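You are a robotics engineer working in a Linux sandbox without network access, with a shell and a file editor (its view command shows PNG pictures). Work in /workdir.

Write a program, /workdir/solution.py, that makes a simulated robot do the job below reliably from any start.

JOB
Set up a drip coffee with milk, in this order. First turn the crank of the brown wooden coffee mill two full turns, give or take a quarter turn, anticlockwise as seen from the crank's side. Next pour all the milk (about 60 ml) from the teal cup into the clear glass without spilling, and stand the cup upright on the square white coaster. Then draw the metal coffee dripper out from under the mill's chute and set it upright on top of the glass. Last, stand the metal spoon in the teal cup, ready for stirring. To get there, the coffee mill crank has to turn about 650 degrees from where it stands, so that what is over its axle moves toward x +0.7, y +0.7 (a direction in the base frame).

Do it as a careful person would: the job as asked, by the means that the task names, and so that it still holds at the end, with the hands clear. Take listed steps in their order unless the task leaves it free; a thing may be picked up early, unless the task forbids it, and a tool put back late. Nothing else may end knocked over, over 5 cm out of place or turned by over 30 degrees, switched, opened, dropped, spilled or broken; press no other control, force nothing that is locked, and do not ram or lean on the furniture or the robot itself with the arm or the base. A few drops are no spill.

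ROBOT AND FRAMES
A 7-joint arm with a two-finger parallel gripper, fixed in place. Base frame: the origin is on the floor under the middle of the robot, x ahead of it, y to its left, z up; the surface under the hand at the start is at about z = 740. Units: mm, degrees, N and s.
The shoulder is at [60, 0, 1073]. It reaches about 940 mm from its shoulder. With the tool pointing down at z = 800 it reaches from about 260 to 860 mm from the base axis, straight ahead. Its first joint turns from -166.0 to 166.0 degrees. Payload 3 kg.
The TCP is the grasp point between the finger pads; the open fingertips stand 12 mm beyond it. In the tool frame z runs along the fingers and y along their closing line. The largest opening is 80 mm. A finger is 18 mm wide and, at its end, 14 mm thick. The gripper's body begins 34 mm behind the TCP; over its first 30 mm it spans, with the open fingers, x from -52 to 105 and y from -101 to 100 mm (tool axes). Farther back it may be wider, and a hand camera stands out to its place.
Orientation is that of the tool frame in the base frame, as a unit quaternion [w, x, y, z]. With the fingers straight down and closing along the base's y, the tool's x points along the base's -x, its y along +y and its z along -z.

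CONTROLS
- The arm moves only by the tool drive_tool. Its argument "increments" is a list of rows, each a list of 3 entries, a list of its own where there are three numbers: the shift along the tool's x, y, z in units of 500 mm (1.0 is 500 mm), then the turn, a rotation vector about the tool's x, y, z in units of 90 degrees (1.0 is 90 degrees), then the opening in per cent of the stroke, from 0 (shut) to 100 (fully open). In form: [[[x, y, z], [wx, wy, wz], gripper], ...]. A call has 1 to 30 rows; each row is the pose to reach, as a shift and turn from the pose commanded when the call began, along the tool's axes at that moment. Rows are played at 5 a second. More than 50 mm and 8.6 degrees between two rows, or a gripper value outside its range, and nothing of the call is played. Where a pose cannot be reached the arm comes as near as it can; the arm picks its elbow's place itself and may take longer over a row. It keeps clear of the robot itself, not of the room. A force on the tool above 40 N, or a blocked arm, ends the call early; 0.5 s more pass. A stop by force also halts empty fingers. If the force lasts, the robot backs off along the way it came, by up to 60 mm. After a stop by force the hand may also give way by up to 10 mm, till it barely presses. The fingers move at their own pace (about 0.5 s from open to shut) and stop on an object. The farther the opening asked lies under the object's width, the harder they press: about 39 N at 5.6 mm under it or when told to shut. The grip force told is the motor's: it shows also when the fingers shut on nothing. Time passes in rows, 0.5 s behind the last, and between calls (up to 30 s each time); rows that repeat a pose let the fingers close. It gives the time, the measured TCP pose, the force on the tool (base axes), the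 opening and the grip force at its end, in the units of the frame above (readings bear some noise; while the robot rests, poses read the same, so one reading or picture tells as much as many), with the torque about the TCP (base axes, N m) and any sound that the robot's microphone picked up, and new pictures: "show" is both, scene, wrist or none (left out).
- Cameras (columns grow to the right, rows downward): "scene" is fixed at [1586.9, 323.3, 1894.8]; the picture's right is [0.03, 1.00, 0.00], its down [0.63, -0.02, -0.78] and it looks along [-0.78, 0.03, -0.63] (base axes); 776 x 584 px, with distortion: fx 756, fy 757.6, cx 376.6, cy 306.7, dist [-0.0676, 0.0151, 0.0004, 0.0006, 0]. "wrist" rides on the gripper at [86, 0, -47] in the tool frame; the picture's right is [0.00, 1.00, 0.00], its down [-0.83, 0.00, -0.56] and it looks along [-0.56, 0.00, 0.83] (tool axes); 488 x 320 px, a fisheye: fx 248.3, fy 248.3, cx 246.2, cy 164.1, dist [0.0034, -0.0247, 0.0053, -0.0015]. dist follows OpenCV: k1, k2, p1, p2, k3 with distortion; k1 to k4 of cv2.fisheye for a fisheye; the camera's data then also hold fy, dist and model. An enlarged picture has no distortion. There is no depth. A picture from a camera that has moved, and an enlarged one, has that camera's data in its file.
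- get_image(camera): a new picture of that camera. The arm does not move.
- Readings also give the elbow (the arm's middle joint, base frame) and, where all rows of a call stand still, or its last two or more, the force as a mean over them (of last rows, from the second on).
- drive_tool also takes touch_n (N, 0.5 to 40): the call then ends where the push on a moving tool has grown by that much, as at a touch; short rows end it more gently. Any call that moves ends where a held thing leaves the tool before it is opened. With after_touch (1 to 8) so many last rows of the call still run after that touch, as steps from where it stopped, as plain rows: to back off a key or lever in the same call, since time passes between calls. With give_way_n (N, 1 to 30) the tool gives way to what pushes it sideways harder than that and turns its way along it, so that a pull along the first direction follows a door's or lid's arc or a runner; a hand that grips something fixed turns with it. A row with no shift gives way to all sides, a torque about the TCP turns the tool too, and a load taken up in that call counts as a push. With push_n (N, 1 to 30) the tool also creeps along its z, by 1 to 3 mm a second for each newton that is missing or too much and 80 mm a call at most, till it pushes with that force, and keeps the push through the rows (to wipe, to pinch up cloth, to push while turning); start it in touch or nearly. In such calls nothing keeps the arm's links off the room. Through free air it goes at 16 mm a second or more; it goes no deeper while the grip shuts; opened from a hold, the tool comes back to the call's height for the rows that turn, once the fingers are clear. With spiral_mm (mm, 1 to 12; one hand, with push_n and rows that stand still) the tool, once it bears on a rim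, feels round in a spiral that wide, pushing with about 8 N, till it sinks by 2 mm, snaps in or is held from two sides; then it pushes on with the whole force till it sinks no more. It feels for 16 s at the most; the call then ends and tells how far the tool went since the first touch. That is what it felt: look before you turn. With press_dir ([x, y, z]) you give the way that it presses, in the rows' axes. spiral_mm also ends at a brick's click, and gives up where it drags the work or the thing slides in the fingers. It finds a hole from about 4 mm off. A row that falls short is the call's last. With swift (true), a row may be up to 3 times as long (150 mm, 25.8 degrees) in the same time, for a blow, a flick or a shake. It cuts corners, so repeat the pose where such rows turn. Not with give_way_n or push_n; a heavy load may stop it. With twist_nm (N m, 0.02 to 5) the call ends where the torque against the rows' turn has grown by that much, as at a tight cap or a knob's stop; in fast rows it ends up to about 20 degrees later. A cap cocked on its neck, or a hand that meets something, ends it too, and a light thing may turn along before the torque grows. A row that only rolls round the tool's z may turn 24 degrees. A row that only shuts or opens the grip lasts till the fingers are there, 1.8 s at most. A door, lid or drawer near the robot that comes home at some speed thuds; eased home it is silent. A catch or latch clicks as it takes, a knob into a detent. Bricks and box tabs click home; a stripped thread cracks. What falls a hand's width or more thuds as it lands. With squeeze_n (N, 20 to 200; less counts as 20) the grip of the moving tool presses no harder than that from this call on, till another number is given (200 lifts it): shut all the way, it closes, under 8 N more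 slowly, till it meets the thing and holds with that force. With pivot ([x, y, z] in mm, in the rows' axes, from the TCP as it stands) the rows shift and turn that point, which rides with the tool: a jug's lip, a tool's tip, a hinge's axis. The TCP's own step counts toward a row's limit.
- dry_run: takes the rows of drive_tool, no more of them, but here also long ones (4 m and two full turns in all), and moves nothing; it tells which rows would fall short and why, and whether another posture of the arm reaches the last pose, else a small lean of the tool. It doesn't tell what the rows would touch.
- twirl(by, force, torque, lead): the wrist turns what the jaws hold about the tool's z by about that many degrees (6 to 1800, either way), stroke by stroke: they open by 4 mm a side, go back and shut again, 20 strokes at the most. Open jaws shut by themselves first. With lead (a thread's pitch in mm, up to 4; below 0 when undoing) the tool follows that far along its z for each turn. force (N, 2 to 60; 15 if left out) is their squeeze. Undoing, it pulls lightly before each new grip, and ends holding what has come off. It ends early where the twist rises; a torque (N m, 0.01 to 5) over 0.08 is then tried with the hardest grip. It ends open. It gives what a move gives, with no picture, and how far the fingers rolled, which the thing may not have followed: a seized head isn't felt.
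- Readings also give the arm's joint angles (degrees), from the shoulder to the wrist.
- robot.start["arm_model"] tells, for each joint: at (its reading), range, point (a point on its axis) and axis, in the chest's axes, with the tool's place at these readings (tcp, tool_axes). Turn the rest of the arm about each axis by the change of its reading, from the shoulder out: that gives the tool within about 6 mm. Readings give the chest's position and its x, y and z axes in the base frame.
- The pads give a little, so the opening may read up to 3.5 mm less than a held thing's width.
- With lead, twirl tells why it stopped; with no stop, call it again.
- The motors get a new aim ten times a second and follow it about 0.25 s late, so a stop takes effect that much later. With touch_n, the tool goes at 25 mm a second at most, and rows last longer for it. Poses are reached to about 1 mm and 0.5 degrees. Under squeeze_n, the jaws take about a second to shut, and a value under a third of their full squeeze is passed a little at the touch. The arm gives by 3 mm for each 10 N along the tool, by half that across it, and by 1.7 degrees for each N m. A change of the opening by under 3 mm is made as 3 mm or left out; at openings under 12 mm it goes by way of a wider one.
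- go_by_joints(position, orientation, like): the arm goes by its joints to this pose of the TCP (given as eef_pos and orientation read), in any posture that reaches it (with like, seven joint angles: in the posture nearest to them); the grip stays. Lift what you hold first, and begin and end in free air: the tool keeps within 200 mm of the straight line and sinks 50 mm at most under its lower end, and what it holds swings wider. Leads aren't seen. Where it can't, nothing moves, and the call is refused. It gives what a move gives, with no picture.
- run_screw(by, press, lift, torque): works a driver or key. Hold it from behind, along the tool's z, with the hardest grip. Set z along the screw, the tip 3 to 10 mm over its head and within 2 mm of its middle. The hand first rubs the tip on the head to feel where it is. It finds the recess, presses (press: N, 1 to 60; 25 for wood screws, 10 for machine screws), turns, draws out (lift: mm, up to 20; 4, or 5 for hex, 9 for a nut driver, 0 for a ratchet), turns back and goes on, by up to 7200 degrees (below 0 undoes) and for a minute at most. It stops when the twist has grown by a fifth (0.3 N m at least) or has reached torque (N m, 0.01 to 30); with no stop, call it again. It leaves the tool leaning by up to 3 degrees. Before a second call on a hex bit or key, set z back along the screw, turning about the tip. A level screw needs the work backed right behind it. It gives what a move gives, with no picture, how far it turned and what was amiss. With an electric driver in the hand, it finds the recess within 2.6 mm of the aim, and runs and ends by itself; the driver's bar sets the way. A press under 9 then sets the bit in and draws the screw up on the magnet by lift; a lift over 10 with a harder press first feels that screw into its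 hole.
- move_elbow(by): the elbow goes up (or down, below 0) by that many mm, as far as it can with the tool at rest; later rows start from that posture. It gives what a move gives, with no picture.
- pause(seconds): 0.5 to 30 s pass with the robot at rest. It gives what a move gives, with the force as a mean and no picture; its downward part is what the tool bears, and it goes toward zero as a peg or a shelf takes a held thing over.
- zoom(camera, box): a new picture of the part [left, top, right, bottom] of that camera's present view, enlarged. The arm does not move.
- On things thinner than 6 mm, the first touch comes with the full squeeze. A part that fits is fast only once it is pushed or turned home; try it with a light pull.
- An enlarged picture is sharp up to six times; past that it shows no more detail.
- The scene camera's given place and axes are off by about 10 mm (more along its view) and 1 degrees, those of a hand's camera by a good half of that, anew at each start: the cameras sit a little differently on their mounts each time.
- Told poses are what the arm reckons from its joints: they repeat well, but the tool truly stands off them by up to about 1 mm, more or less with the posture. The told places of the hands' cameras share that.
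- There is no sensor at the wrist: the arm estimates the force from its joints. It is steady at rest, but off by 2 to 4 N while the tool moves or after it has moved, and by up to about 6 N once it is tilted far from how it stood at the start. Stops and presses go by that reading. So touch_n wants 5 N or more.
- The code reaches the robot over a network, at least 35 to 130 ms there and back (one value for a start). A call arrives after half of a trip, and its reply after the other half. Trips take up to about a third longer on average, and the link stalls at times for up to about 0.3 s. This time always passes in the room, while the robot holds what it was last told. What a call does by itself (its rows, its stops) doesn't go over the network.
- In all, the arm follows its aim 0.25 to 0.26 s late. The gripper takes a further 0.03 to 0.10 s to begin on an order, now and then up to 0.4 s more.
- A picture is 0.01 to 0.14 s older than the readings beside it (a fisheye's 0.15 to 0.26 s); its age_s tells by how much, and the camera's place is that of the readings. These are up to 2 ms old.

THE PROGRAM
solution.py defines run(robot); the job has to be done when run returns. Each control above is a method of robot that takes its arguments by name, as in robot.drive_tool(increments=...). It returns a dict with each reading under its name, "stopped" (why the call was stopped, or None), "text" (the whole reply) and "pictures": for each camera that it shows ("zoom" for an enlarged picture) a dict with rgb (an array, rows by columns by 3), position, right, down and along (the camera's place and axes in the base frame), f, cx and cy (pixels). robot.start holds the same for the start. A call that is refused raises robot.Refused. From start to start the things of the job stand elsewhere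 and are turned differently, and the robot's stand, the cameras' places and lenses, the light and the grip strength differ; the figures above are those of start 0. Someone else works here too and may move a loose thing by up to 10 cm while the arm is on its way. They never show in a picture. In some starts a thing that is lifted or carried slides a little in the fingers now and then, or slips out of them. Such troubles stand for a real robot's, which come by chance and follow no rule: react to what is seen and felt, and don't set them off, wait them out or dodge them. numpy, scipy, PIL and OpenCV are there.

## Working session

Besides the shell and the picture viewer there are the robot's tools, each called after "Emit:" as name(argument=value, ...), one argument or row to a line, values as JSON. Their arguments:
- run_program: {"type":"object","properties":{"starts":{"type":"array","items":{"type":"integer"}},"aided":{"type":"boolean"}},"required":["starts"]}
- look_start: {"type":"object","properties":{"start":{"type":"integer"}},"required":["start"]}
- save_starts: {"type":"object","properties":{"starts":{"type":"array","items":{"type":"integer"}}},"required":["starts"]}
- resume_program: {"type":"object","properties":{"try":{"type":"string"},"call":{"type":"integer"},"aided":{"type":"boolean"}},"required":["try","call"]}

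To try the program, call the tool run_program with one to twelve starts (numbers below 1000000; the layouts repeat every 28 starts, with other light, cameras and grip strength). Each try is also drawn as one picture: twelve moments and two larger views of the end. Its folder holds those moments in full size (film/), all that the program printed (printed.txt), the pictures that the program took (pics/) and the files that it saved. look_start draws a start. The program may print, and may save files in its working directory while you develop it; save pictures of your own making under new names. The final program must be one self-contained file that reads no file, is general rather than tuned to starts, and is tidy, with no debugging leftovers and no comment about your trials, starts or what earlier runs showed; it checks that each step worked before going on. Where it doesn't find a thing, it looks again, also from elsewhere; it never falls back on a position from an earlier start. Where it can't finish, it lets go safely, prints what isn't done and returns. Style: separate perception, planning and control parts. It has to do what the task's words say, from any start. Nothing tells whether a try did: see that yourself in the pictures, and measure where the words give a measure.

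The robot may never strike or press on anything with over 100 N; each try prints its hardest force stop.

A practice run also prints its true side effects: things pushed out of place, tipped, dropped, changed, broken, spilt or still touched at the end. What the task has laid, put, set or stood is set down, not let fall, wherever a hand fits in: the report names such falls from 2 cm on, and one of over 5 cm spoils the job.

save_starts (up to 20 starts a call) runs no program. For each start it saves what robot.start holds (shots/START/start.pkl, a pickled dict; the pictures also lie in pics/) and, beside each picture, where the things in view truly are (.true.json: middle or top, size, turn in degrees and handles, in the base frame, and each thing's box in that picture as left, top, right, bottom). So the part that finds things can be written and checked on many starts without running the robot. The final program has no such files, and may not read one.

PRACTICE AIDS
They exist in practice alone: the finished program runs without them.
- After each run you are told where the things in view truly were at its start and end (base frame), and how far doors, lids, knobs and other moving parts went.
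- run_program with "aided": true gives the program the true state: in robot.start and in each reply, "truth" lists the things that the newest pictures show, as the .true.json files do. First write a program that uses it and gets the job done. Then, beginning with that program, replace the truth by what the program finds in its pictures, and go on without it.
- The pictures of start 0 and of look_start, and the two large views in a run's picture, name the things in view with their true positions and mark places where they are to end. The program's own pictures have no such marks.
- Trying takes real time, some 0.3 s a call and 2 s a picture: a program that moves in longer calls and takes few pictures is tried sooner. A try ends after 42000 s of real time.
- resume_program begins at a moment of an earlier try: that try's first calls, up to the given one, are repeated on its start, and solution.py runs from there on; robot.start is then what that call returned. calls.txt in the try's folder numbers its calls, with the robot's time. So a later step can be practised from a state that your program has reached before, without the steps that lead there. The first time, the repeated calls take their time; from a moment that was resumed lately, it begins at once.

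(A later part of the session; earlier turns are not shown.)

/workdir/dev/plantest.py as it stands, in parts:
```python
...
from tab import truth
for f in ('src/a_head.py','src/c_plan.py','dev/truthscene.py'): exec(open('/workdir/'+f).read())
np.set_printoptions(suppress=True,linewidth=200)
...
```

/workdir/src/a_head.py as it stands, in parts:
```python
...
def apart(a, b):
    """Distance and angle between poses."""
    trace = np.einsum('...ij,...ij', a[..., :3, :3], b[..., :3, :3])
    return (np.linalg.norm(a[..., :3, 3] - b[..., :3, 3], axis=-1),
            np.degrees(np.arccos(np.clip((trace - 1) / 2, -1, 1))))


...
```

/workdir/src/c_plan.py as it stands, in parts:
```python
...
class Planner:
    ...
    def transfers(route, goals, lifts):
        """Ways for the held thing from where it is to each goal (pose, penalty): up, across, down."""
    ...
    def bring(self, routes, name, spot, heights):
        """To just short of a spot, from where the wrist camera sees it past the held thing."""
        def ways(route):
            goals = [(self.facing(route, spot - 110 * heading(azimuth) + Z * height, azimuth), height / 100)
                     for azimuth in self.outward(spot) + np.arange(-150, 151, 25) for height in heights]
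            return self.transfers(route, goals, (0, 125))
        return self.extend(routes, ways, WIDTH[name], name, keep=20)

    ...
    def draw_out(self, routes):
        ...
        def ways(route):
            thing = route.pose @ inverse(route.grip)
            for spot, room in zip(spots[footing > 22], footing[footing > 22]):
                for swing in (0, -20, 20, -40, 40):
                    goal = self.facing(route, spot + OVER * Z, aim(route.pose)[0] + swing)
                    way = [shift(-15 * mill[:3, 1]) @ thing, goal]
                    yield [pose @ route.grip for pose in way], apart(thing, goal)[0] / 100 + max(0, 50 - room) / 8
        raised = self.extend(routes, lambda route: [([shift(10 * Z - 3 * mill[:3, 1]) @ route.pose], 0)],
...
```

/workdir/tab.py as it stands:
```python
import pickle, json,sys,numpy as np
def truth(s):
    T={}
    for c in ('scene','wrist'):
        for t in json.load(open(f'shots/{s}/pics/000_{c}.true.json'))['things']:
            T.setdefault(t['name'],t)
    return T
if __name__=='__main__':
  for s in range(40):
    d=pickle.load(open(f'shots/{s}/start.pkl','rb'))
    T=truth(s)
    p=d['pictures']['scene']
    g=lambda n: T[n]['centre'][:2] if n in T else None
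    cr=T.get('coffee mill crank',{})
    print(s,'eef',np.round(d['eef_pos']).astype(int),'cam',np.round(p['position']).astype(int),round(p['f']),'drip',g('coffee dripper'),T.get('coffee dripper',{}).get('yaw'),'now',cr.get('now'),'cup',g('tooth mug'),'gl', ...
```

```bash
cd /workdir; python - <<'E'
s=open('src/c_plan.py').read()
s=s.replace("return self.transfers(route, goals, (0, 125))\n","return self.transfers(route, goals, (0, 125, 235))\n")
s=s.replace("yield [pose @ route.grip for pose in way], apart(thing, goal)[0] / 100 + max(0, 50 - room) / 8",
"yield [pose @ route.grip for pose in way], max(0, 50 - room) / 8 + apart(goal, self.scene.at['glass'])[0] / 80")
open('src/c_plan.py','w').write(s)
E
python dev/plantest.py d 1 4 7 10| cut -c1-300;python dev/plantest.py c `seq 0 27` | cut -c1-300
```

```text
1  draw    cost 11.5 1.1s in (-79,-60,390|az-45 p5) [ -7 -25  17 155 -76  88 -49] -> (-1,-26,77|az-10 p5) (53,-125,77|az-50 p5) (14,-157,74|az-50 p5) [ -7  30  16 159 -77  91  10] 15:4.1 8:4.5 30:9.6 16:11.5
  drip    cost 40.8 1.3s in (90,-124,390|az121 p66) [-56 -38  -4 144  14  91  43] -> (59,-119,70|az81 p66) (234,-80,170|az64 p66) (135,-34,162|az64 p66) (153,-42,200|az64 p66) [-62 -16  -3 159  37  41  67] 3:5.6 2:7.1 5:40.6 7:40.7 6:40.8
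4  draw    cost 20.0 1.3s in (-29,-65,390|az-70 p5) [ -2 -28   8 158 -63 107 -46] -> (-4,-25,77|az-30 p5) (111,-103,77|az-70 p5) (64,-120,74|az-70 p5) [-10  28   2 162 -74  83  10] 15:9.0 8:10.3 30:16.7 16:20.0
  drip    cost 6.0 1.4s in (174,-132,390|az58 p40) [-97 -41 -10 152  36  94  57] -> (125,-103,70|az58 p40) (270,102,170|az31 p40) (213,196,162|az31 p40) (232,164,187|az31 p40) [-79  13   4 131  82  42  51] 4:2.5 4:3.6 12:5.9 16:5.9 15:6.0
7  draw    cost 7.9 1.4s in (0,-73,390|az0 p5) [  91  -29    0  158 -118   53  -44] -> (0,-26,77|az0 p5) (56,-128,77|az-20 p5) (39,-175,74|az-20 p5) [ 99  31  15 152 -93  93   1] 15:1.1 8:1.4 30:6.0 16:7.9
  drip    cost 5.2 2.4s in (27,-174,390|az-30 p40) [ 99 -37   6 153 -50  72 -72] -> (56,-125,70|az-30 p40) (75,-132,170|az-35 p40) (141,-43,162|az-10 p40) (134,-81,187|az-10 p40) [  76  -14  -13  163 -122   29  -38] 23:1.1 20:1.1 20:1.6 16:3.0 16:5.2
10  draw    cost 7.5 0.9s in (-79,-60,390|az-45 p5) [ 90 -11  18 142 -72  97 -47] -> (-1,-26,77|az-10 p5) (113,-105,77|az-50 p5) (74,-137,74|az-50 p5) [ 88  30  12 155 -76  90   6] 22:2.4 8:2.9 30:5.7 16:7.5
  drip    cost 8.8 1.3s in (177,-125,390|az106 p40) [ 22 -29  -6 143  32 103  43] -> (125,-102,70|az66 p40) (254,-24,170|az76 p40) (147,1,162|az76 p40) (185,-7,187|az76 p40) [ 23  -2   0 149  60  61  38] 9:4.0 8:4.6 16:8.5 16:8.7 15:8.8
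0  cup     cost 4.7 4.4s in (129,-139,390|az-53 p66) [ 67 -37  -1 148 -26  65 -96] -> (154,-121,110|az-53 p66) (162,11,115|az-107 p66) (254,-18,144|az-107 p171) [  -2   30   19  127   70   79 -154] 24:1.0 20:1.0 20:1.5 16:4.7
  coast   cost 1.1 0.2s in   -> (325,176,119|az98 p66) (217,159,111|az98 p66) (237,162,149|az98 p66) [ 45  39 -10  89  33  64  55] 20:0.9 16:1.0 14:1.1
1  cup     cost 8.3 3.5s in (334,33,390|az33 p52) [-80 -12  -6 129  42  59  84] -> (308,71,110|az33 p52) (207,52,115|az139 p52) (137,-21,147|az-173 p160) [ -77    1    5  167  132   66 -135] 24:0.8 20:0.8 20:1.4 4:8.3
  coast   cost 0.7 0.3s in   -> (329,180,119|az86 p52) (220,187,111|az86 p52) (250,185,143|az86 p52) [-73  35   2  98  37  68  48] 20:0.5 14:0.6 14:0.7
2  cup     cost 5.5 2.8s in (385,39,390|az-62 p66) [  16    6   11  107  -23   51 -122] -> (412,52,110|az-62 p66) (112,157,200|az-128 p66) (185,93,144|az-106 p171) [ -15   62   50   97   43   62 -112] 24:0.7 20:0.7 20:1.7 11:5.5
  coast   cost 0.7 0.1s in   -> (244,192,119|az-90 p66) (354,192,111|az-90 p66) (334,192,149|az-90 p66) [ 32  53   6  67 -33  61 -83] 11:0.6 6:0.7 6:0.7
3  cup     cost 4.5 3.6s in (335,35,390|az-91 p52) [ 16   4  10 110 -43  61 -87] -> (381,34,110|az-91 p52) (131,53,200|az-94 p52) (232,46,147|az-94 p157) [ -22   51   40   96   28   78 -130] 24:0.7 20:0.8 20:1.8 16:4.5
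  coast   cost 1.0 0.2s in   -> (174,170,119|az-94 p52) (284,163,111|az-119 p52) (257,178,143|az-119 p52) [ 33  54   7  66 -41  81 -54] 10:0.5 10:0.6 9:1.0
4  cup     cost 4.6 4.3s in (328,54,390|az-101 p52) [-79 -12   7 129 -42  59 -85] -> (373,45,110|az-101 p52) (97,209,200|az-93 p52) (197,202,147|az-93 p157) [-114   54   44   95   24   77 -127] 24:0.8 20:0.8 20:1.6 16:4.6
  coast   cost 1.1 0.2s in   -> (274,80,119|az126 p52) (185,15,111|az126 p52) (210,33,143|az126 p52) [-76  19   0 122  14  75  14] 10:0.6 9:1.0 7:1.1
5  cup     cost 5.3 4.4s in (356,124,390|az-85 p52) [  76   24  -53   97  -20   55 -102] -> (402,128,110|az-85 p52) (158,72,200|az-160 p52) (188,-24,147|az-138 p157) [  51   19  -34  140   98   74 -135] 24:0.5 20:0.7 20:1.7 16:5.3
  coast   cost 1.0 0.2s in   -> (339,121,119|az63 p52) (240,170,111|az63 p52) (267,156,143|az63 p52) [ 59  49 -47  93  78  76  54] 19:0.9 16:1.0 14:1.0
6  cup     cost 4.9 4.7s in (364,-63,390|az-19 p66) [   6  -27   19  144   14   39 -190] -> (374,-34,110|az-19 p66) (230,-73,115|az-3 p66) (240,22,144|az19 p171) [  57   72  -14   46  -18  140 -192] 24:0.8 20:0.9 20:1.3 16:4.9
  coast   cost 1.8 0.2s in   -> (205,89,204|az0 p66) (205,199,111|az0 p66) (205,178,149|az0 p66) [  50   31   -5  113    8   13 -186] 9:1.5 10:1.8 7:1.8
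7  cup     cost 10.0 4.7s in (363,8,390|az51 p52) [ 28 -18  -7 135  41  60  84] -> (327,36,110|az51 p52) (173,71,115|az164 p52) (140,-25,147|az-148 p160) [  29    7   17  158  134   62 -134] 24:0.8 20:0.9 20:1.4 2:10.0
  coast   cost 0.7 0.3s in   -> (425,202,119|az94 p52) (315,193,111|az94 p52) (346,195,143|az94 p52) [28 42  0 86 37 72 50] 20:0.5 16:0.6 15:0.7
8  cup     cost 4.9 4.5s in (355,-67,390|az35 p52) [ 13 -13  -8 130  41  59  85] -> (328,-30,110|az35 p52) (319,143,115|az114 p52) (229,95,147|az67 p160) [ 70  61 -30  73 -31  98  94] 24:0.8 20:0.9 20:1.2 8:4.9
  coast   cost 4.6 0.2s in   -> (346,1,119|az-25 p52) (393,100,111|az-25 p52) (380,72,143|az-25 p52) [ 28  31   0 109 110  -6  77] 11:2.0 8:3.2 8:4.6
9  cup     cost 4.1 4.2s in (349,5,390|az54 p52) [ 33 -11  -8 128  42  59  85] -> (312,32,110|az54 p52) (346,189,115|az101 p52) (248,166,147|az78 p157) [ 80  70 -38  57 -22  96 102] 24:0.8 20:0.8 20:1.3 14:4.1
  coast   cost 1.8 0.2s in   -> (438,127,204|az41 p52) (365,210,111|az41 p52) (385,187,143|az41 p52) [ 35  36  -6 100  64  38  75] 9:1.1 7:1.8 7:1.8
10  cup     cost 7.6 4.8s in (281,85,390|az50 p52) [ 29 -13  -8 130  41  59  85] -> (245,114,110|az50 p52) (196,101,115|az151 p52) (142,15,147|az-161 p160) [  26    4    6  162  134   64 -134] 24:0.8 20:0.9 20:1.4 3:7.6
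  coast   cost 0.8 0.4s in   -> (289,133,119|az-125 p52) (378,69,111|az-125 p52) (353,87,143|az-125 p52) [ 33  23   0 118 -39  63 -41] 20:0.6 16:0.7 16:0.8
11  cup     cost 4.5 4.3s in (361,16,390|az-85 p52) [ 23  -4   9 120 -43  59 -86] -> (407,19,110|az-85 p52) (93,119,200|az-79 p52) (191,137,147|az-79 p157) [  -6   65   49   78   16   82 -119] 24:0.8 20:0.8 20:1.5 16:4.5
  coast   cost 1.4 0.3s in   -> (229,171,204|az-90 p52) (339,170,111|az-90 p52) (308,170,143|az-90 p52) [ 33  40   8  91 -53  59 -62] 12:1.0 12:1.3 11:1.4
12  cup     cost 6.3 4.8s in (274,-6,390|az-120 p59) [ 90 -11 -46 119 -33  88 -51] -> (314,-30,110|az-120 p52) (290,19,115|az96 p52) (190,1,147|az50 p160) [102  63 -58  98   1 101  93] 24:0.9 20:0.9 20:1.3 5:6.3
  coast   cost 1.1 0.3s in   -> (288,142,119|az-97 p52) (397,127,111|az-97 p52) (367,131,143|az-97 p52) [ 68  36 -39 111 -26  41 -72] 19:0.9 16:1.0 14:1.1
13  cup     cost 5.0 4.4s in (327,-39,390|az-90 p52) [ 24 -11   5 128 -42  59 -84] -> (373,-39,110|az-90 p52) (307,126,115|az115 p52) (217,77,147|az68 p160) [ 68  55 -24  80 -36  97  99] 24:0.8 20:0.8 20:1.5 11:5.0
  coast   cost 1.3 0.2s in   -> (363,46,119|az4 p52) (354,156,111|az4 p52) (356,125,143|az4 p52) [ 23  32   3 110  76  13  85] 11:0.9 8:1.1 7:1.3
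14  cup     cost 4.7 4.6s in (383,19,390|az-46 p66) [   5  -15   15  134   -8   39 -152] -> (405,40,110|az-46 p66) (250,1,115|az18 p66) (223,95,144|az41 p171) [  36   66   29   64  -62  135 -188] 24:0.8 20:0.8 20:1.8 16:4.7
  coast   cost 0.6 0.3s in   -> (359,64,119|az8 p66) (343,173,111|az8 p66) (346,152,149|az8 p66) [ -28   42   53  118  -51   21 -176] 19:0.4 16:0.6 14:0.6
15  cup     cost 6.6 4.5s in (211,66,390|az38 p40) [ 40   1  -6 120  63  41  88] -> (175,111,110|az38 p40) (303,-26,115|az96 p40) (199,-35,150|az118 p145) [127  61 -71 149   5 -10  99] 24:0.8 20:0.8 20:1.4 8:6.6
  coast   cost 1.1 0.2s in   -> (327,57,119|az13 p40) (301,164,111|az13 p40) (310,127,136|az13 p40) [ 24  36  10 104 105  16  53] 8:0.8 7:1.0 6:1.1
16  cup     cost 4.8 4.2s in (360,66,390|az-46 p66) [   9   14   12   99  -17   46 -148] -> (382,87,110|az-46 p66) (165,98,115|az-164 p66) (187,3,144|az-141 p171) [  -6   31   21  126   98   66 -140] 24:0.3 20:0.3 20:2.0 14:4.8
  coast   cost 1.0 0.3s in   -> (340,127,119|az60 p66) (244,181,111|az60 p66) (262,171,149|az60 p66) [ 37  51 -18  72  44  62  78] 15:0.9 10:1.0 9:1.0
17  cup     cost 7.3 3.5s in (358,-3,390|az-31 p66) [  16   -9   20  127   -9   40 -152] -> (374,22,110|az-31 p66) (177,-23,115|az-22 p66) (207,71,144|az-68 p174) [  -2   76   53   74   21   91 -155] 24:0.8 20:0.8 20:1.3 10:7.3
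  coast   cost 1.8 0.2s in   -> (158,95,204|az-20 p66) (197,198,111|az-20 p66) (190,179,149|az-20 p66) [  45   39    5   96  -31   26 -130] 6:1.5 6:1.7 6:1.8
18  cup     cost 4.7 4.2s in (173,150,390|az-95 p52) [ 40  13   5  97 -40  78 -73] -> (219,145,110|az-95 p52) (150,118,115|az-165 p52) (173,20,147|az-142 p157) [  -9   17   23  140   90   59 -136] 24:0.8 20:0.8 20:1.4 14:4.7
  coast   cost 0.7 0.2s in   -> (298,166,119|az-105 p52) (404,137,111|az-105 p52) (374,145,143|az-105 p52) [ 25  38  -1  95 -48  55 -63] 20:0.6 16:0.7 15:0.7
19  cup     cost 5.4 2.7s in (219,-55,390|az77 p52) [ 20 -31  -4 143  35  81  65] -> (174,-45,110|az77 p52) (139,201,115|az-109 p52) (234,168,147|az-109 p157) [ -30   50   56  117   37   48 -126] 22:1.1 20:1.2 20:1.6 14:5.4
  coast   cost 1.7 0.2s in   -> (320,147,204|az-127 p52) (407,80,111|az-127 p52) (383,98,143|az-127 p52) [ 30  26   0 113 -39  64 -42] 20:1.5 16:1.6 16:1.7
20  cup     cost 4.1 2.3s in (133,126,390|az-107 p59) [ 47  22   4  81 -29  90 -63] -> (177,112,110|az-107 p52) (198,166,115|az-92 p52) (298,162,147|az-92 p157) [  -5   71   39   55   23   92 -118] 24:0.8 20:0.9 20:1.4 16:4.1
  coast   cost 1.7 0.1s in   -> (304,87,204|az-76 p52) (411,112,111|az-76 p52) (381,105,143|az-76 p52) [ 33  32 -10 109 -58  31 -74] 13:1.2 13:1.4 11:1.7
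21  cup     cost 4.7 2.4s in (339,0,390|az-86 p52) [ 21   3  10 112 -43  60 -87] -> (385,2,110|az-86 p52) (74,166,200|az-106 p52) (171,137,147|az-106 p157) [ -18   71   61   90   13   51 -107] 24:0.7 20:0.8 20:1.4 7:4.7
  coast   cost 1.5 0.1s in   -> (206,181,204|az-91 p52) (316,178,111|az-91 p52) (285,179,143|az-91 p52) [ 33  52   9  71 -51  64 -69] 10:1.3 10:1.4 8:1.5
22  cup     cost 4.9 3.2s in (300,42,390|az-104 p52) [ 31   7   6 105 -40  77 -71] -> (344,30,110|az-104 p52) (136,32,200|az-115 p52) (226,-10,147|az-115 p157) [ -18   27   32  127   63   63 -145] 24:0.9 20:0.9 20:1.6 16:4.9
  coast   cost 0.6 0.1s in   -> (169,180,119|az-89 p52) (279,181,111|az-89 p52) (249,181,143|az-89 p52) [ 35  41   7  89 -52  59 -63] 15:0.5 12:0.6 11:0.6
23  cup     cost 5.2 2.7s in (211,-60,390|az78 p52) [ 31 -15  -7 130  37  76  68] -> (166,-51,110|az78 p52) (206,104,115|az-115 p52) (296,55,147|az-68 p160) [   6   69   24   52   21  122 -102] 24:0.9 20:1.0 20:1.4 16:5.2
  coast   cost 1.5 0.2s in   -> (89,128,204|az-79 p52) (197,149,111|az-79 p52) (166,143,143|az-79 p52) [ 47  33   5 103 -53  54 -59] 14:1.3 16:1.4 16:1.5
24  cup     cost 7.1 2.8s in (185,-67,390|az96 p59) [ 31  -3  -5 114  27  84  58] -> (139,-71,110|az96 p52) (201,192,115|az-90 p52) (302,193,147|az-113 p157) [ -14   77   58   67   16   55 -123] 24:0.9 20:1.0 20:1.5 5:7.1
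  coast   cost 0.6 0.2s in   -> (282,71,119|az-100 p52) (390,51,111|az-100 p52) (360,56,143|az-100 p52) [ 34  35  -5 100 -47  52 -63] 15:0.5 13:0.6 12:0.6
25  cup     cost 4.6 3.3s in (359,-6,390|az-67 p52) [  15   -2   10  120  -42   42 -105] -> (402,11,110|az-67 p52) (162,-35,200|az-65 p52) (253,5,147|az-65 p157) [  -3   60   30   70   18  106 -136] 24:0.7 20:0.8 20:1.8 16:4.6
  coast   cost 0.7 0.1s in   -> (217,121,119|az-66 p52) (318,164,111|az-66 p52) (290,152,143|az-66 p52) [ 28  41   8  93 -62  40 -78] 10:0.6 10:0.7 9:0.7
26  cup     cost 5.0 4.4s in (329,94,390|az-54 p52) [  27    0   11  119  -42   42 -105] -> (367,121,110|az-54 p52) (130,-112,200|az-52 p52) (209,-51,147|az-52 p157) [  29   34   -1  106   34  100 -158] 24:0.7 20:0.8 20:1.8 16:5.0
  coast   cost 1.2 0.2s in   -> (195,37,119|az-29 p52) (249,132,111|az-29 p52) (234,106,143|az-29 p52) [ 37  23   1 121 -92  14 -70] 13:1.0 9:1.1 9:1.2
27  cup     cost 4.5 3.8s in (304,41,390|az-109 p52) [ 28  -9   6 123 -38  75 -69] -> (347,25,110|az-109 p52) (191,77,115|az-166 p52) (211,-21,147|az-143 p157) [   3    7    4  155   91   67 -141] 24:0.8 20:0.9 20:1.5 8:4.5
  coast   cost 0.8 0.2s in   -> (306,132,119|az90 p52) (196,131,111|az90 p52) (226,131,143|az90 p52) [ 19  26   4 113  37  63  43] 20:0.6 16:0.7 15:0.8
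```

```bash
cd /workdir; sed -i 's/return self.extend(routes, ways, WIDTH\[name\], name, keep=20)/return self.extend(routes, ways, WIDTH[name], name, keep=70)/' src/c_plan.py; sed -i 's/THR=60/THR=25/' dev/plantest.py; python dev/plantest.py s `seq 0 27` | cut -c1-280
```

```text
0  spoon   cost 30.3 0.8s in (190,-115,390|az-90 p52) [ 52 -24  10 137 -33  80 -64] -> (233,-115,41|az-90 p52) (138,140,250|az-76 p52) (200,155,270|az-76 p129) (230,163,206|az-76 p129) [  16   43   24   80   20   77 -120] 8:1.6 3:28.2 17:29.6 16:30.2 15:30.3
  park    cost 34.7 1.5s in (190,-115,390|az-90 p52) [ 52 -24  10 137 -33  80 -64] -> (233,-115,41|az-90 p52) (222,-125,38|az-64 p52) (194,-138,71|az-64 p52) [ 46  10   8 155 -86  38 -26] 6:0.5 4:1.4 16:23.1 13:34.7
     spoon at [282. -98.] 25
  spoon2  cost 2.2 0.9s in (192,-139,390|az-64 p52) [ 57 -38   4 151 -39  66 -83] -> (231,-121,41|az-64 p52) (148,142,250|az-76 p52) (202,156,261|az-76 p129) (233,163,197|az-76 p129) [  17   43   22   80   21   76 -121] 20:0.5 20:0.5 24:1.4 16:2.0 16:2.2
1  spoon   cost 7.8 0.9s in (237,-114,390|az-90 p76) [ -70  -44    2  151  -13   67 -110] -> (254,-114,40|az-90 p76) (156,186,249|az-88 p76) (203,187,251|az-88 p153) (247,188,170|az-88 p153) [ -94   49   24   83   34   88 -131] 10:4.9 10:5.1 24:7.0 16:7.6 14:7.8
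2  spoon   cost 1.8 1.0s in (201,-114,390|az-90 p52) [ 45 -17   8 132 -37  74 -70] -> (244,-114,41|az-90 p52) (283,192,250|az-90 p52) (341,199,261|az-115 p129) (369,185,197|az-115 p129) [  3  56  30  63  16  64 -96] 22:0.3 20:0.4 24:0.9 5:1.7 5:1.8
3  spoon   cost 1.9 1.0s in (200,-115,390|az-90 p52) [ 33 -27   4 142 -40  65 -80] -> (243,-115,41|az-90 p52) (216,166,250|az-94 p52) (272,162,261|az-94 p129) (303,160,197|az-94 p129) [   0   54   26   64   15   82 -116] 24:0.4 20:0.7 24:1.2 16:1.7 13:1.9
4  spoon   cost 11.7 0.8s in (237,-44,390|az-125 p76) [-81 -30   7 140 -11  72 -82] -> (254,-114,40|az-90 p76) (126,-8,249|az-68 p76) (170,8,251|az-68 p153) (211,25,170|az-68 p153) [ -63   30  -24  110   33  105 -168] 7:7.1 7:7.2 24:11.0 16:11.5 16:11.7
5   spoon FAIL ['0:-1.0', '0:-1.0', '0:-1.0', '0:-1.0', '0:-1.0']
  park    cost 4.7 2.2s in (358,-114,390|az90 p59) [  8  -3  -5 113  22  91  44] -> (315,-114,41|az90 p52) (324,-48,38|az155 p52) (337,-20,71|az155 p52) [18 43  2 93 -1 82  0] 13:0.4 13:0.5 16:0.8 16:4.7
     spoon at [318. -62.] 65
   spoon2 FAIL ['11:6.1', '4:14.3', '0:-1.0', '0:-1.0', '0:-1.0']
6  spoon   cost 4.7 0.9s in (190,-115,390|az-90 p52) [ 52 -24  10 137 -33  80 -64] -> (233,-115,41|az-90 p52) (127,178,250|az-75 p52) (188,202,270|az-100 p129) (219,196,206|az-100 p129) [  12   41   31   89   24   56 -103] 24:0.9 20:2.8 24:3.7 16:4.3 16:4.7
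7  spoon   cost 5.4 0.7s in (236,-115,390|az-90 p76) [ 46 -38   8 145 -10  74 -81] -> (253,-115,40|az-90 p76) (252,182,249|az-80 p76) (298,190,251|az-80 p153) (342,198,170|az-80 p153) [  10   56   21   69   36   93 -128] 3:3.7 3:3.8 20:4.7 16:5.2 15:5.4
8  spoon   cost 2.2 1.0s in (201,-114,390|az-90 p52) [ 39 -27   7 142 -38  70 -75] -> (244,-114,41|az-90 p52) (341,149,250|az-130 p52) (389,116,261|az-155 p129) (402,88,197|az-155 p129) [-13  27  30 113  44  27 -95] 24:0.4 20:0.4 24:0.9 16:1.5 16:2.2
9  spoon   cost 1.6 0.9s in (200,-113,390|az-90 p52) [ 60 -20   8 134 -32  84 -60] -> (243,-113,41|az-90 p52) (292,204,250|az-83 p52) (348,211,261|az-83 p129) (379,214,197|az-83 p129) [  15   59   21   52   17   87 -116] 22:0.4 20:0.4 24:0.9 16:1.5 15:1.6
10  spoon   cost 13.8 0.8s in (223,-114,390|az-130 p64) [ 34 -37   9 144 -16  88 -52] -> (254,-114,41|az-90 p64) (341,21,250|az-40 p64) (372,57,251|az-40 p140) (397,87,179|az-40 p140) [  36   50  -30   73   24  114 -181] 9:4.9 9:5.8 24:8.8 16:9.4 16:13.8
11  spoon   cost 1.6 0.9s in (200,-115,390|az-90 p52) [ 45 -26   8 140 -35  75 -71] -> (243,-115,41|az-90 p52) (271,170,250|az-90 p52) (327,170,261|az-90 p129) (358,170,197|az-90 p129) [   4   52   24   66   17   81 -117] 21:0.4 20:0.4 24:0.9 16:1.5 16:1.6
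12   spoon FAIL ['0:-1.0', '0:-1.0', '0:-1.0', '0:-1.0', '0:-1.0']
  park    cost 3.7 1.9s in (357,-114,390|az90 p59) [ 11 -16  -7 127  21  89  46] -> (314,-114,41|az90 p52) (309,-68,38|az135 p52) (331,-46,71|az135 p52) [ 19  30  -2 118  12  70   9] 24:0.5 20:0.5 16:0.7 16:3.7
     spoon at [299. -79.] 45
  spoon2  cost 17.0 0.4s in (237,-140,390|az-85 p64) [ 40 -45   3 153 -25  70 -90] -> (259,-118,41|az-45 p64) (344,170,250|az-127 p64) (394,140,261|az-152 p140) (411,106,189|az-152 p140) [  -7   21   23  121   77   35 -124] 13:7.4 13:7.8 24:14.6 16:15.3 14:17.0
13  spoon   cost 1.8 0.6s in (200,-113,390|az-90 p52) [ 39 -27   7 142 -38  70 -75] -> (243,-113,41|az-90 p52) (283,166,250|az-95 p52) (339,161,261|az-95 p129) (370,158,197|az-95 p129) [   0   54   25   62   16   83 -116] 24:0.4 20:0.4 24:0.9 16:1.5 16:1.8
14  spoon   cost 1.7 0.5s in (200,-114,390|az-90 p52) [ 46 -36   9 148 -34  76 -72] -> (243,-114,41|az-90 p52) (272,175,250|az-91 p52) (328,173,261|az-91 p129) (360,172,197|az-91 p129) [   3   41   20   83   23   76 -123] 24:0.4 20:0.5 24:1.0 16:1.6 15:1.7
15   spoon FAIL ['0:-1.0', '0:-1.0', '0:-1.0', '0:-1.0', '0:-1.0']
  park    cost 4.5 1.5s in (303,-114,390|az90 p59) [ 21  -7  -5 118  26  85  55] -> (260,-114,41|az90 p52) (336,-97,38|az155 p52) (349,-70,71|az155 p52) [25 41 -2 97  3 80  1] 18:0.4 17:0.5 16:0.8 16:4.5
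     spoon at [354. -62.] 65
  spoon2  cost 5.1 0.5s in (322,-127,390|az-25 p76) [  12  -24   10  139    5   51 -180] -> (329,-112,40|az-25 p76) (228,165,249|az-86 p76) (284,176,260|az-111 p153) (326,159,180|az-111 p153) [  -8   60   41   74   32   65 -112] 24:2.5 20:3.4 24:3.9 9:5.0 8:5.1
16   spoon FAIL ['0:-1.0', '0:-1.0', '0:-1.0', '0:-1.0', '0:-1.0']
  park    cost 3.6 1.4s in (328,-114,390|az90 p59) [  8   6  -4 102  23  93  46] -> (285,-114,41|az90 p52) (325,-89,38|az135 p52) (347,-68,71|az135 p52) [12 48  0 84  7 85  9] 16:0.4 15:0.4 16:0.6 16:3.6
     spoon at [336. -79.] 45
  spoon2  cost 4.9 0.5s in (265,-149,390|az-85 p52) [ 13 -25  14 141 -37  52 -93] -> (296,-118,41|az-45 p52) (173,180,250|az-89 p52) (231,187,261|az-114 p129) (259,174,197|az-114 p129) [ -5  57  42  70   5  61 -92] 24:1.4 20:2.8 24:3.9 6:4.8 6:4.9
17  spoon   cost 2.8 0.5s in (190,-115,390|az-90 p52) [ 57 -12   9 125 -33  83 -60] -> (233,-115,41|az-90 p52) (121,172,250|az-70 p52) (180,200,270|az-95 p129) (212,197,206|az-95 p129) [ 19  52  32  72  16  62 -97] 18:0.3 18:0.3 24:0.8 7:1.6 3:2.8
18   spoon FAIL ['0:-1.0', '0:-1.0', '0:-1.0', '0:-1.0', '0:-1.0']
  park    cost 3.6 1.5s in (328,-114,390|az90 p59) [  3  -7  -6 117  19  93  40] -> (285,-114,41|az90 p52) (304,-103,38|az115 p52) (332,-90,71|az115 p52) [  6  31  -3 116  16  70  12] 24:0.5 20:0.5 16:0.6 16:3.6
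     spoon at [318. -97.] 25
  spoon2  cost 9.5 0.6s in (219,-143,390|az-104 p52) [ 30 -36   5 148 -37  74 -74] -> (258,-124,41|az-64 p52) (350,194,250|az-135 p52) (401,152,270|az-160 p129) (412,122,206|az-160 p129) [-19  29  32 110  39  28 -90] 24:3.4 20:5.6 24:8.1 16:8.7 14:9.5
19  spoon   cost 8.4 0.5s in (201,-114,390|az-130 p52) [ 40 -30  11 140 -21  97 -44] -> (244,-114,41|az-90 p52) (357,126,250|az-132 p52) (404,92,261|az-157 p129) (416,63,197|az-157 p129) [   9    7    3  136   70   33 -115] 15:1.6 15:1.6 24:4.3 16:5.0 16:8.4
20  spoon   cost 2.7 0.6s in (200,-113,390|az-90 p52) [ 39 -27   7 142 -38  70 -75] -> (243,-113,41|az-90 p52) (361,160,250|az-131 p52) (408,127,261|az-156 p129) (420,98,197|az-156 p129) [-15  30  32 110  39  27 -91] 24:0.4 20:0.4 24:0.9 16:1.5 15:2.7
21  spoon   cost 1.8 0.6s in (200,-115,390|az-90 p52) [ 39 -18   6 133 -39  70 -74] -> (243,-115,41|az-90 p52) (248,180,250|az-91 p52) (306,185,261|az-116 p129) (334,171,197|az-116 p129) [  0  54  31  68  16  63 -97] 21:0.3 20:0.4 24:0.9 6:1.7 6:1.8
22   spoon FAIL ['0:-1.0', '0:-1.0', '0:-1.0', '0:-1.0', '0:-1.0']
  park    cost 11.4 1.0s in (358,-114,390|az90 p59) [  8  -3  -5 113  22  91  44] -> (315,-114,41|az90 p52) (346,-68,38|az135 p52) (368,-46,71|az135 p52) [13 41  0 97  8 80  8] 7:0.4 5:0.5 16:5.1 16:11.4
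     spoon at [336. -79.] 45
  spoon2  cost 8.9 0.4s in (258,-156,390|az-85 p52) [ 18 -39  15 152 -32  57 -94] -> (289,-126,41|az-45 p52) (201,180,250|az-89 p52) (265,181,270|az-89 p129) (297,181,206|az-89 p129) [  -8   62   50   63   -6   82 -106] 13:1.8 7:4.6 20:8.1 16:8.8 16:8.9
23  spoon   cost 1.6 0.6s in (200,-115,390|az-90 p52) [ 45 -26   8 140 -35  75 -71] -> (243,-115,41|az-90 p52) (130,136,250|az-79 p52) (185,146,261|az-79 p129) (216,152,197|az-79 p129) [  12   42   25   83   20   75 -121] 21:0.4 20:0.4 24:0.9 16:1.5 13:1.6
24  spoon   cost 3.7 0.6s in (200,-115,390|az-90 p52) [ 39 -18   6 134 -39  70 -74] -> (243,-115,41|az-90 p52) (339,96,250|az-130 p52) (387,64,261|az-155 p129) (400,35,197|az-155 p129) [-11  26  28 113  46  28 -96] 21:0.3 20:0.4 24:0.7 16:1.3 16:3.7
25  spoon   cost 5.1 0.5s in (190,-115,390|az-90 p52) [ 40 -18   7 133 -38  71 -73] -> (233,-115,41|az-90 p52) (240,168,250|az-91 p52) (305,173,270|az-116 p129) (333,159,206|az-116 p129) [  0  50  29  72  19  62 -98] 10:0.7 6:3.4 17:4.1 3:5.0 3:5.1
26   spoon FAIL ['0:-1.0', '0:-1.0', '0:-1.0', '0:-1.0', '0:-1.0']
  park    cost 5.8 1.1s in (357,-115,390|az90 p59) [ 19 -14  -6 126  24  86  53] -> (314,-115,41|az90 p52) (354,-12,38|az175 p52) (356,18,71|az175 p52) [31 44  0 91 -6 83 -7] 7:0.5 7:0.5 16:2.1 16:5.8
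     spoon at [353. -27.] 85
  spoon2  cost 11.4 0.5s in (344,-125,390|az35 p52) [ 32 -36 -16 151  32  50 100] -> (347,-82,41|az-5 p52) (320,148,250|az100 p52) (265,138,261|az100 p129) (234,132,197|az100 p129) [ 93  36 -48 109 -19  44  99] 24:3.1 16:5.5 24:10.2 16:11.3 15:11.4
27   spoon FAIL ['0:-1.0', '0:-1.0', '0:-1.0', '0:-1.0', '0:-1.0']
  park    cost 6.6 1.1s in (357,-115,390|az90 p59) [ -3 -15  -3 125  18  93  37] -> (314,-115,41|az90 p52) (354,-12,38|az175 p52) (356,18,71|az175 p52) [ 15  35   5 107 -16  74 -11] 9:0.5 8:0.5 16:2.9 16:6.6
     spoon at [353. -27.] 85
   spoon2 FAIL ['24:1.6', '17:1.9', '24:2.5', '16:3.8', '0:-1.0']
```

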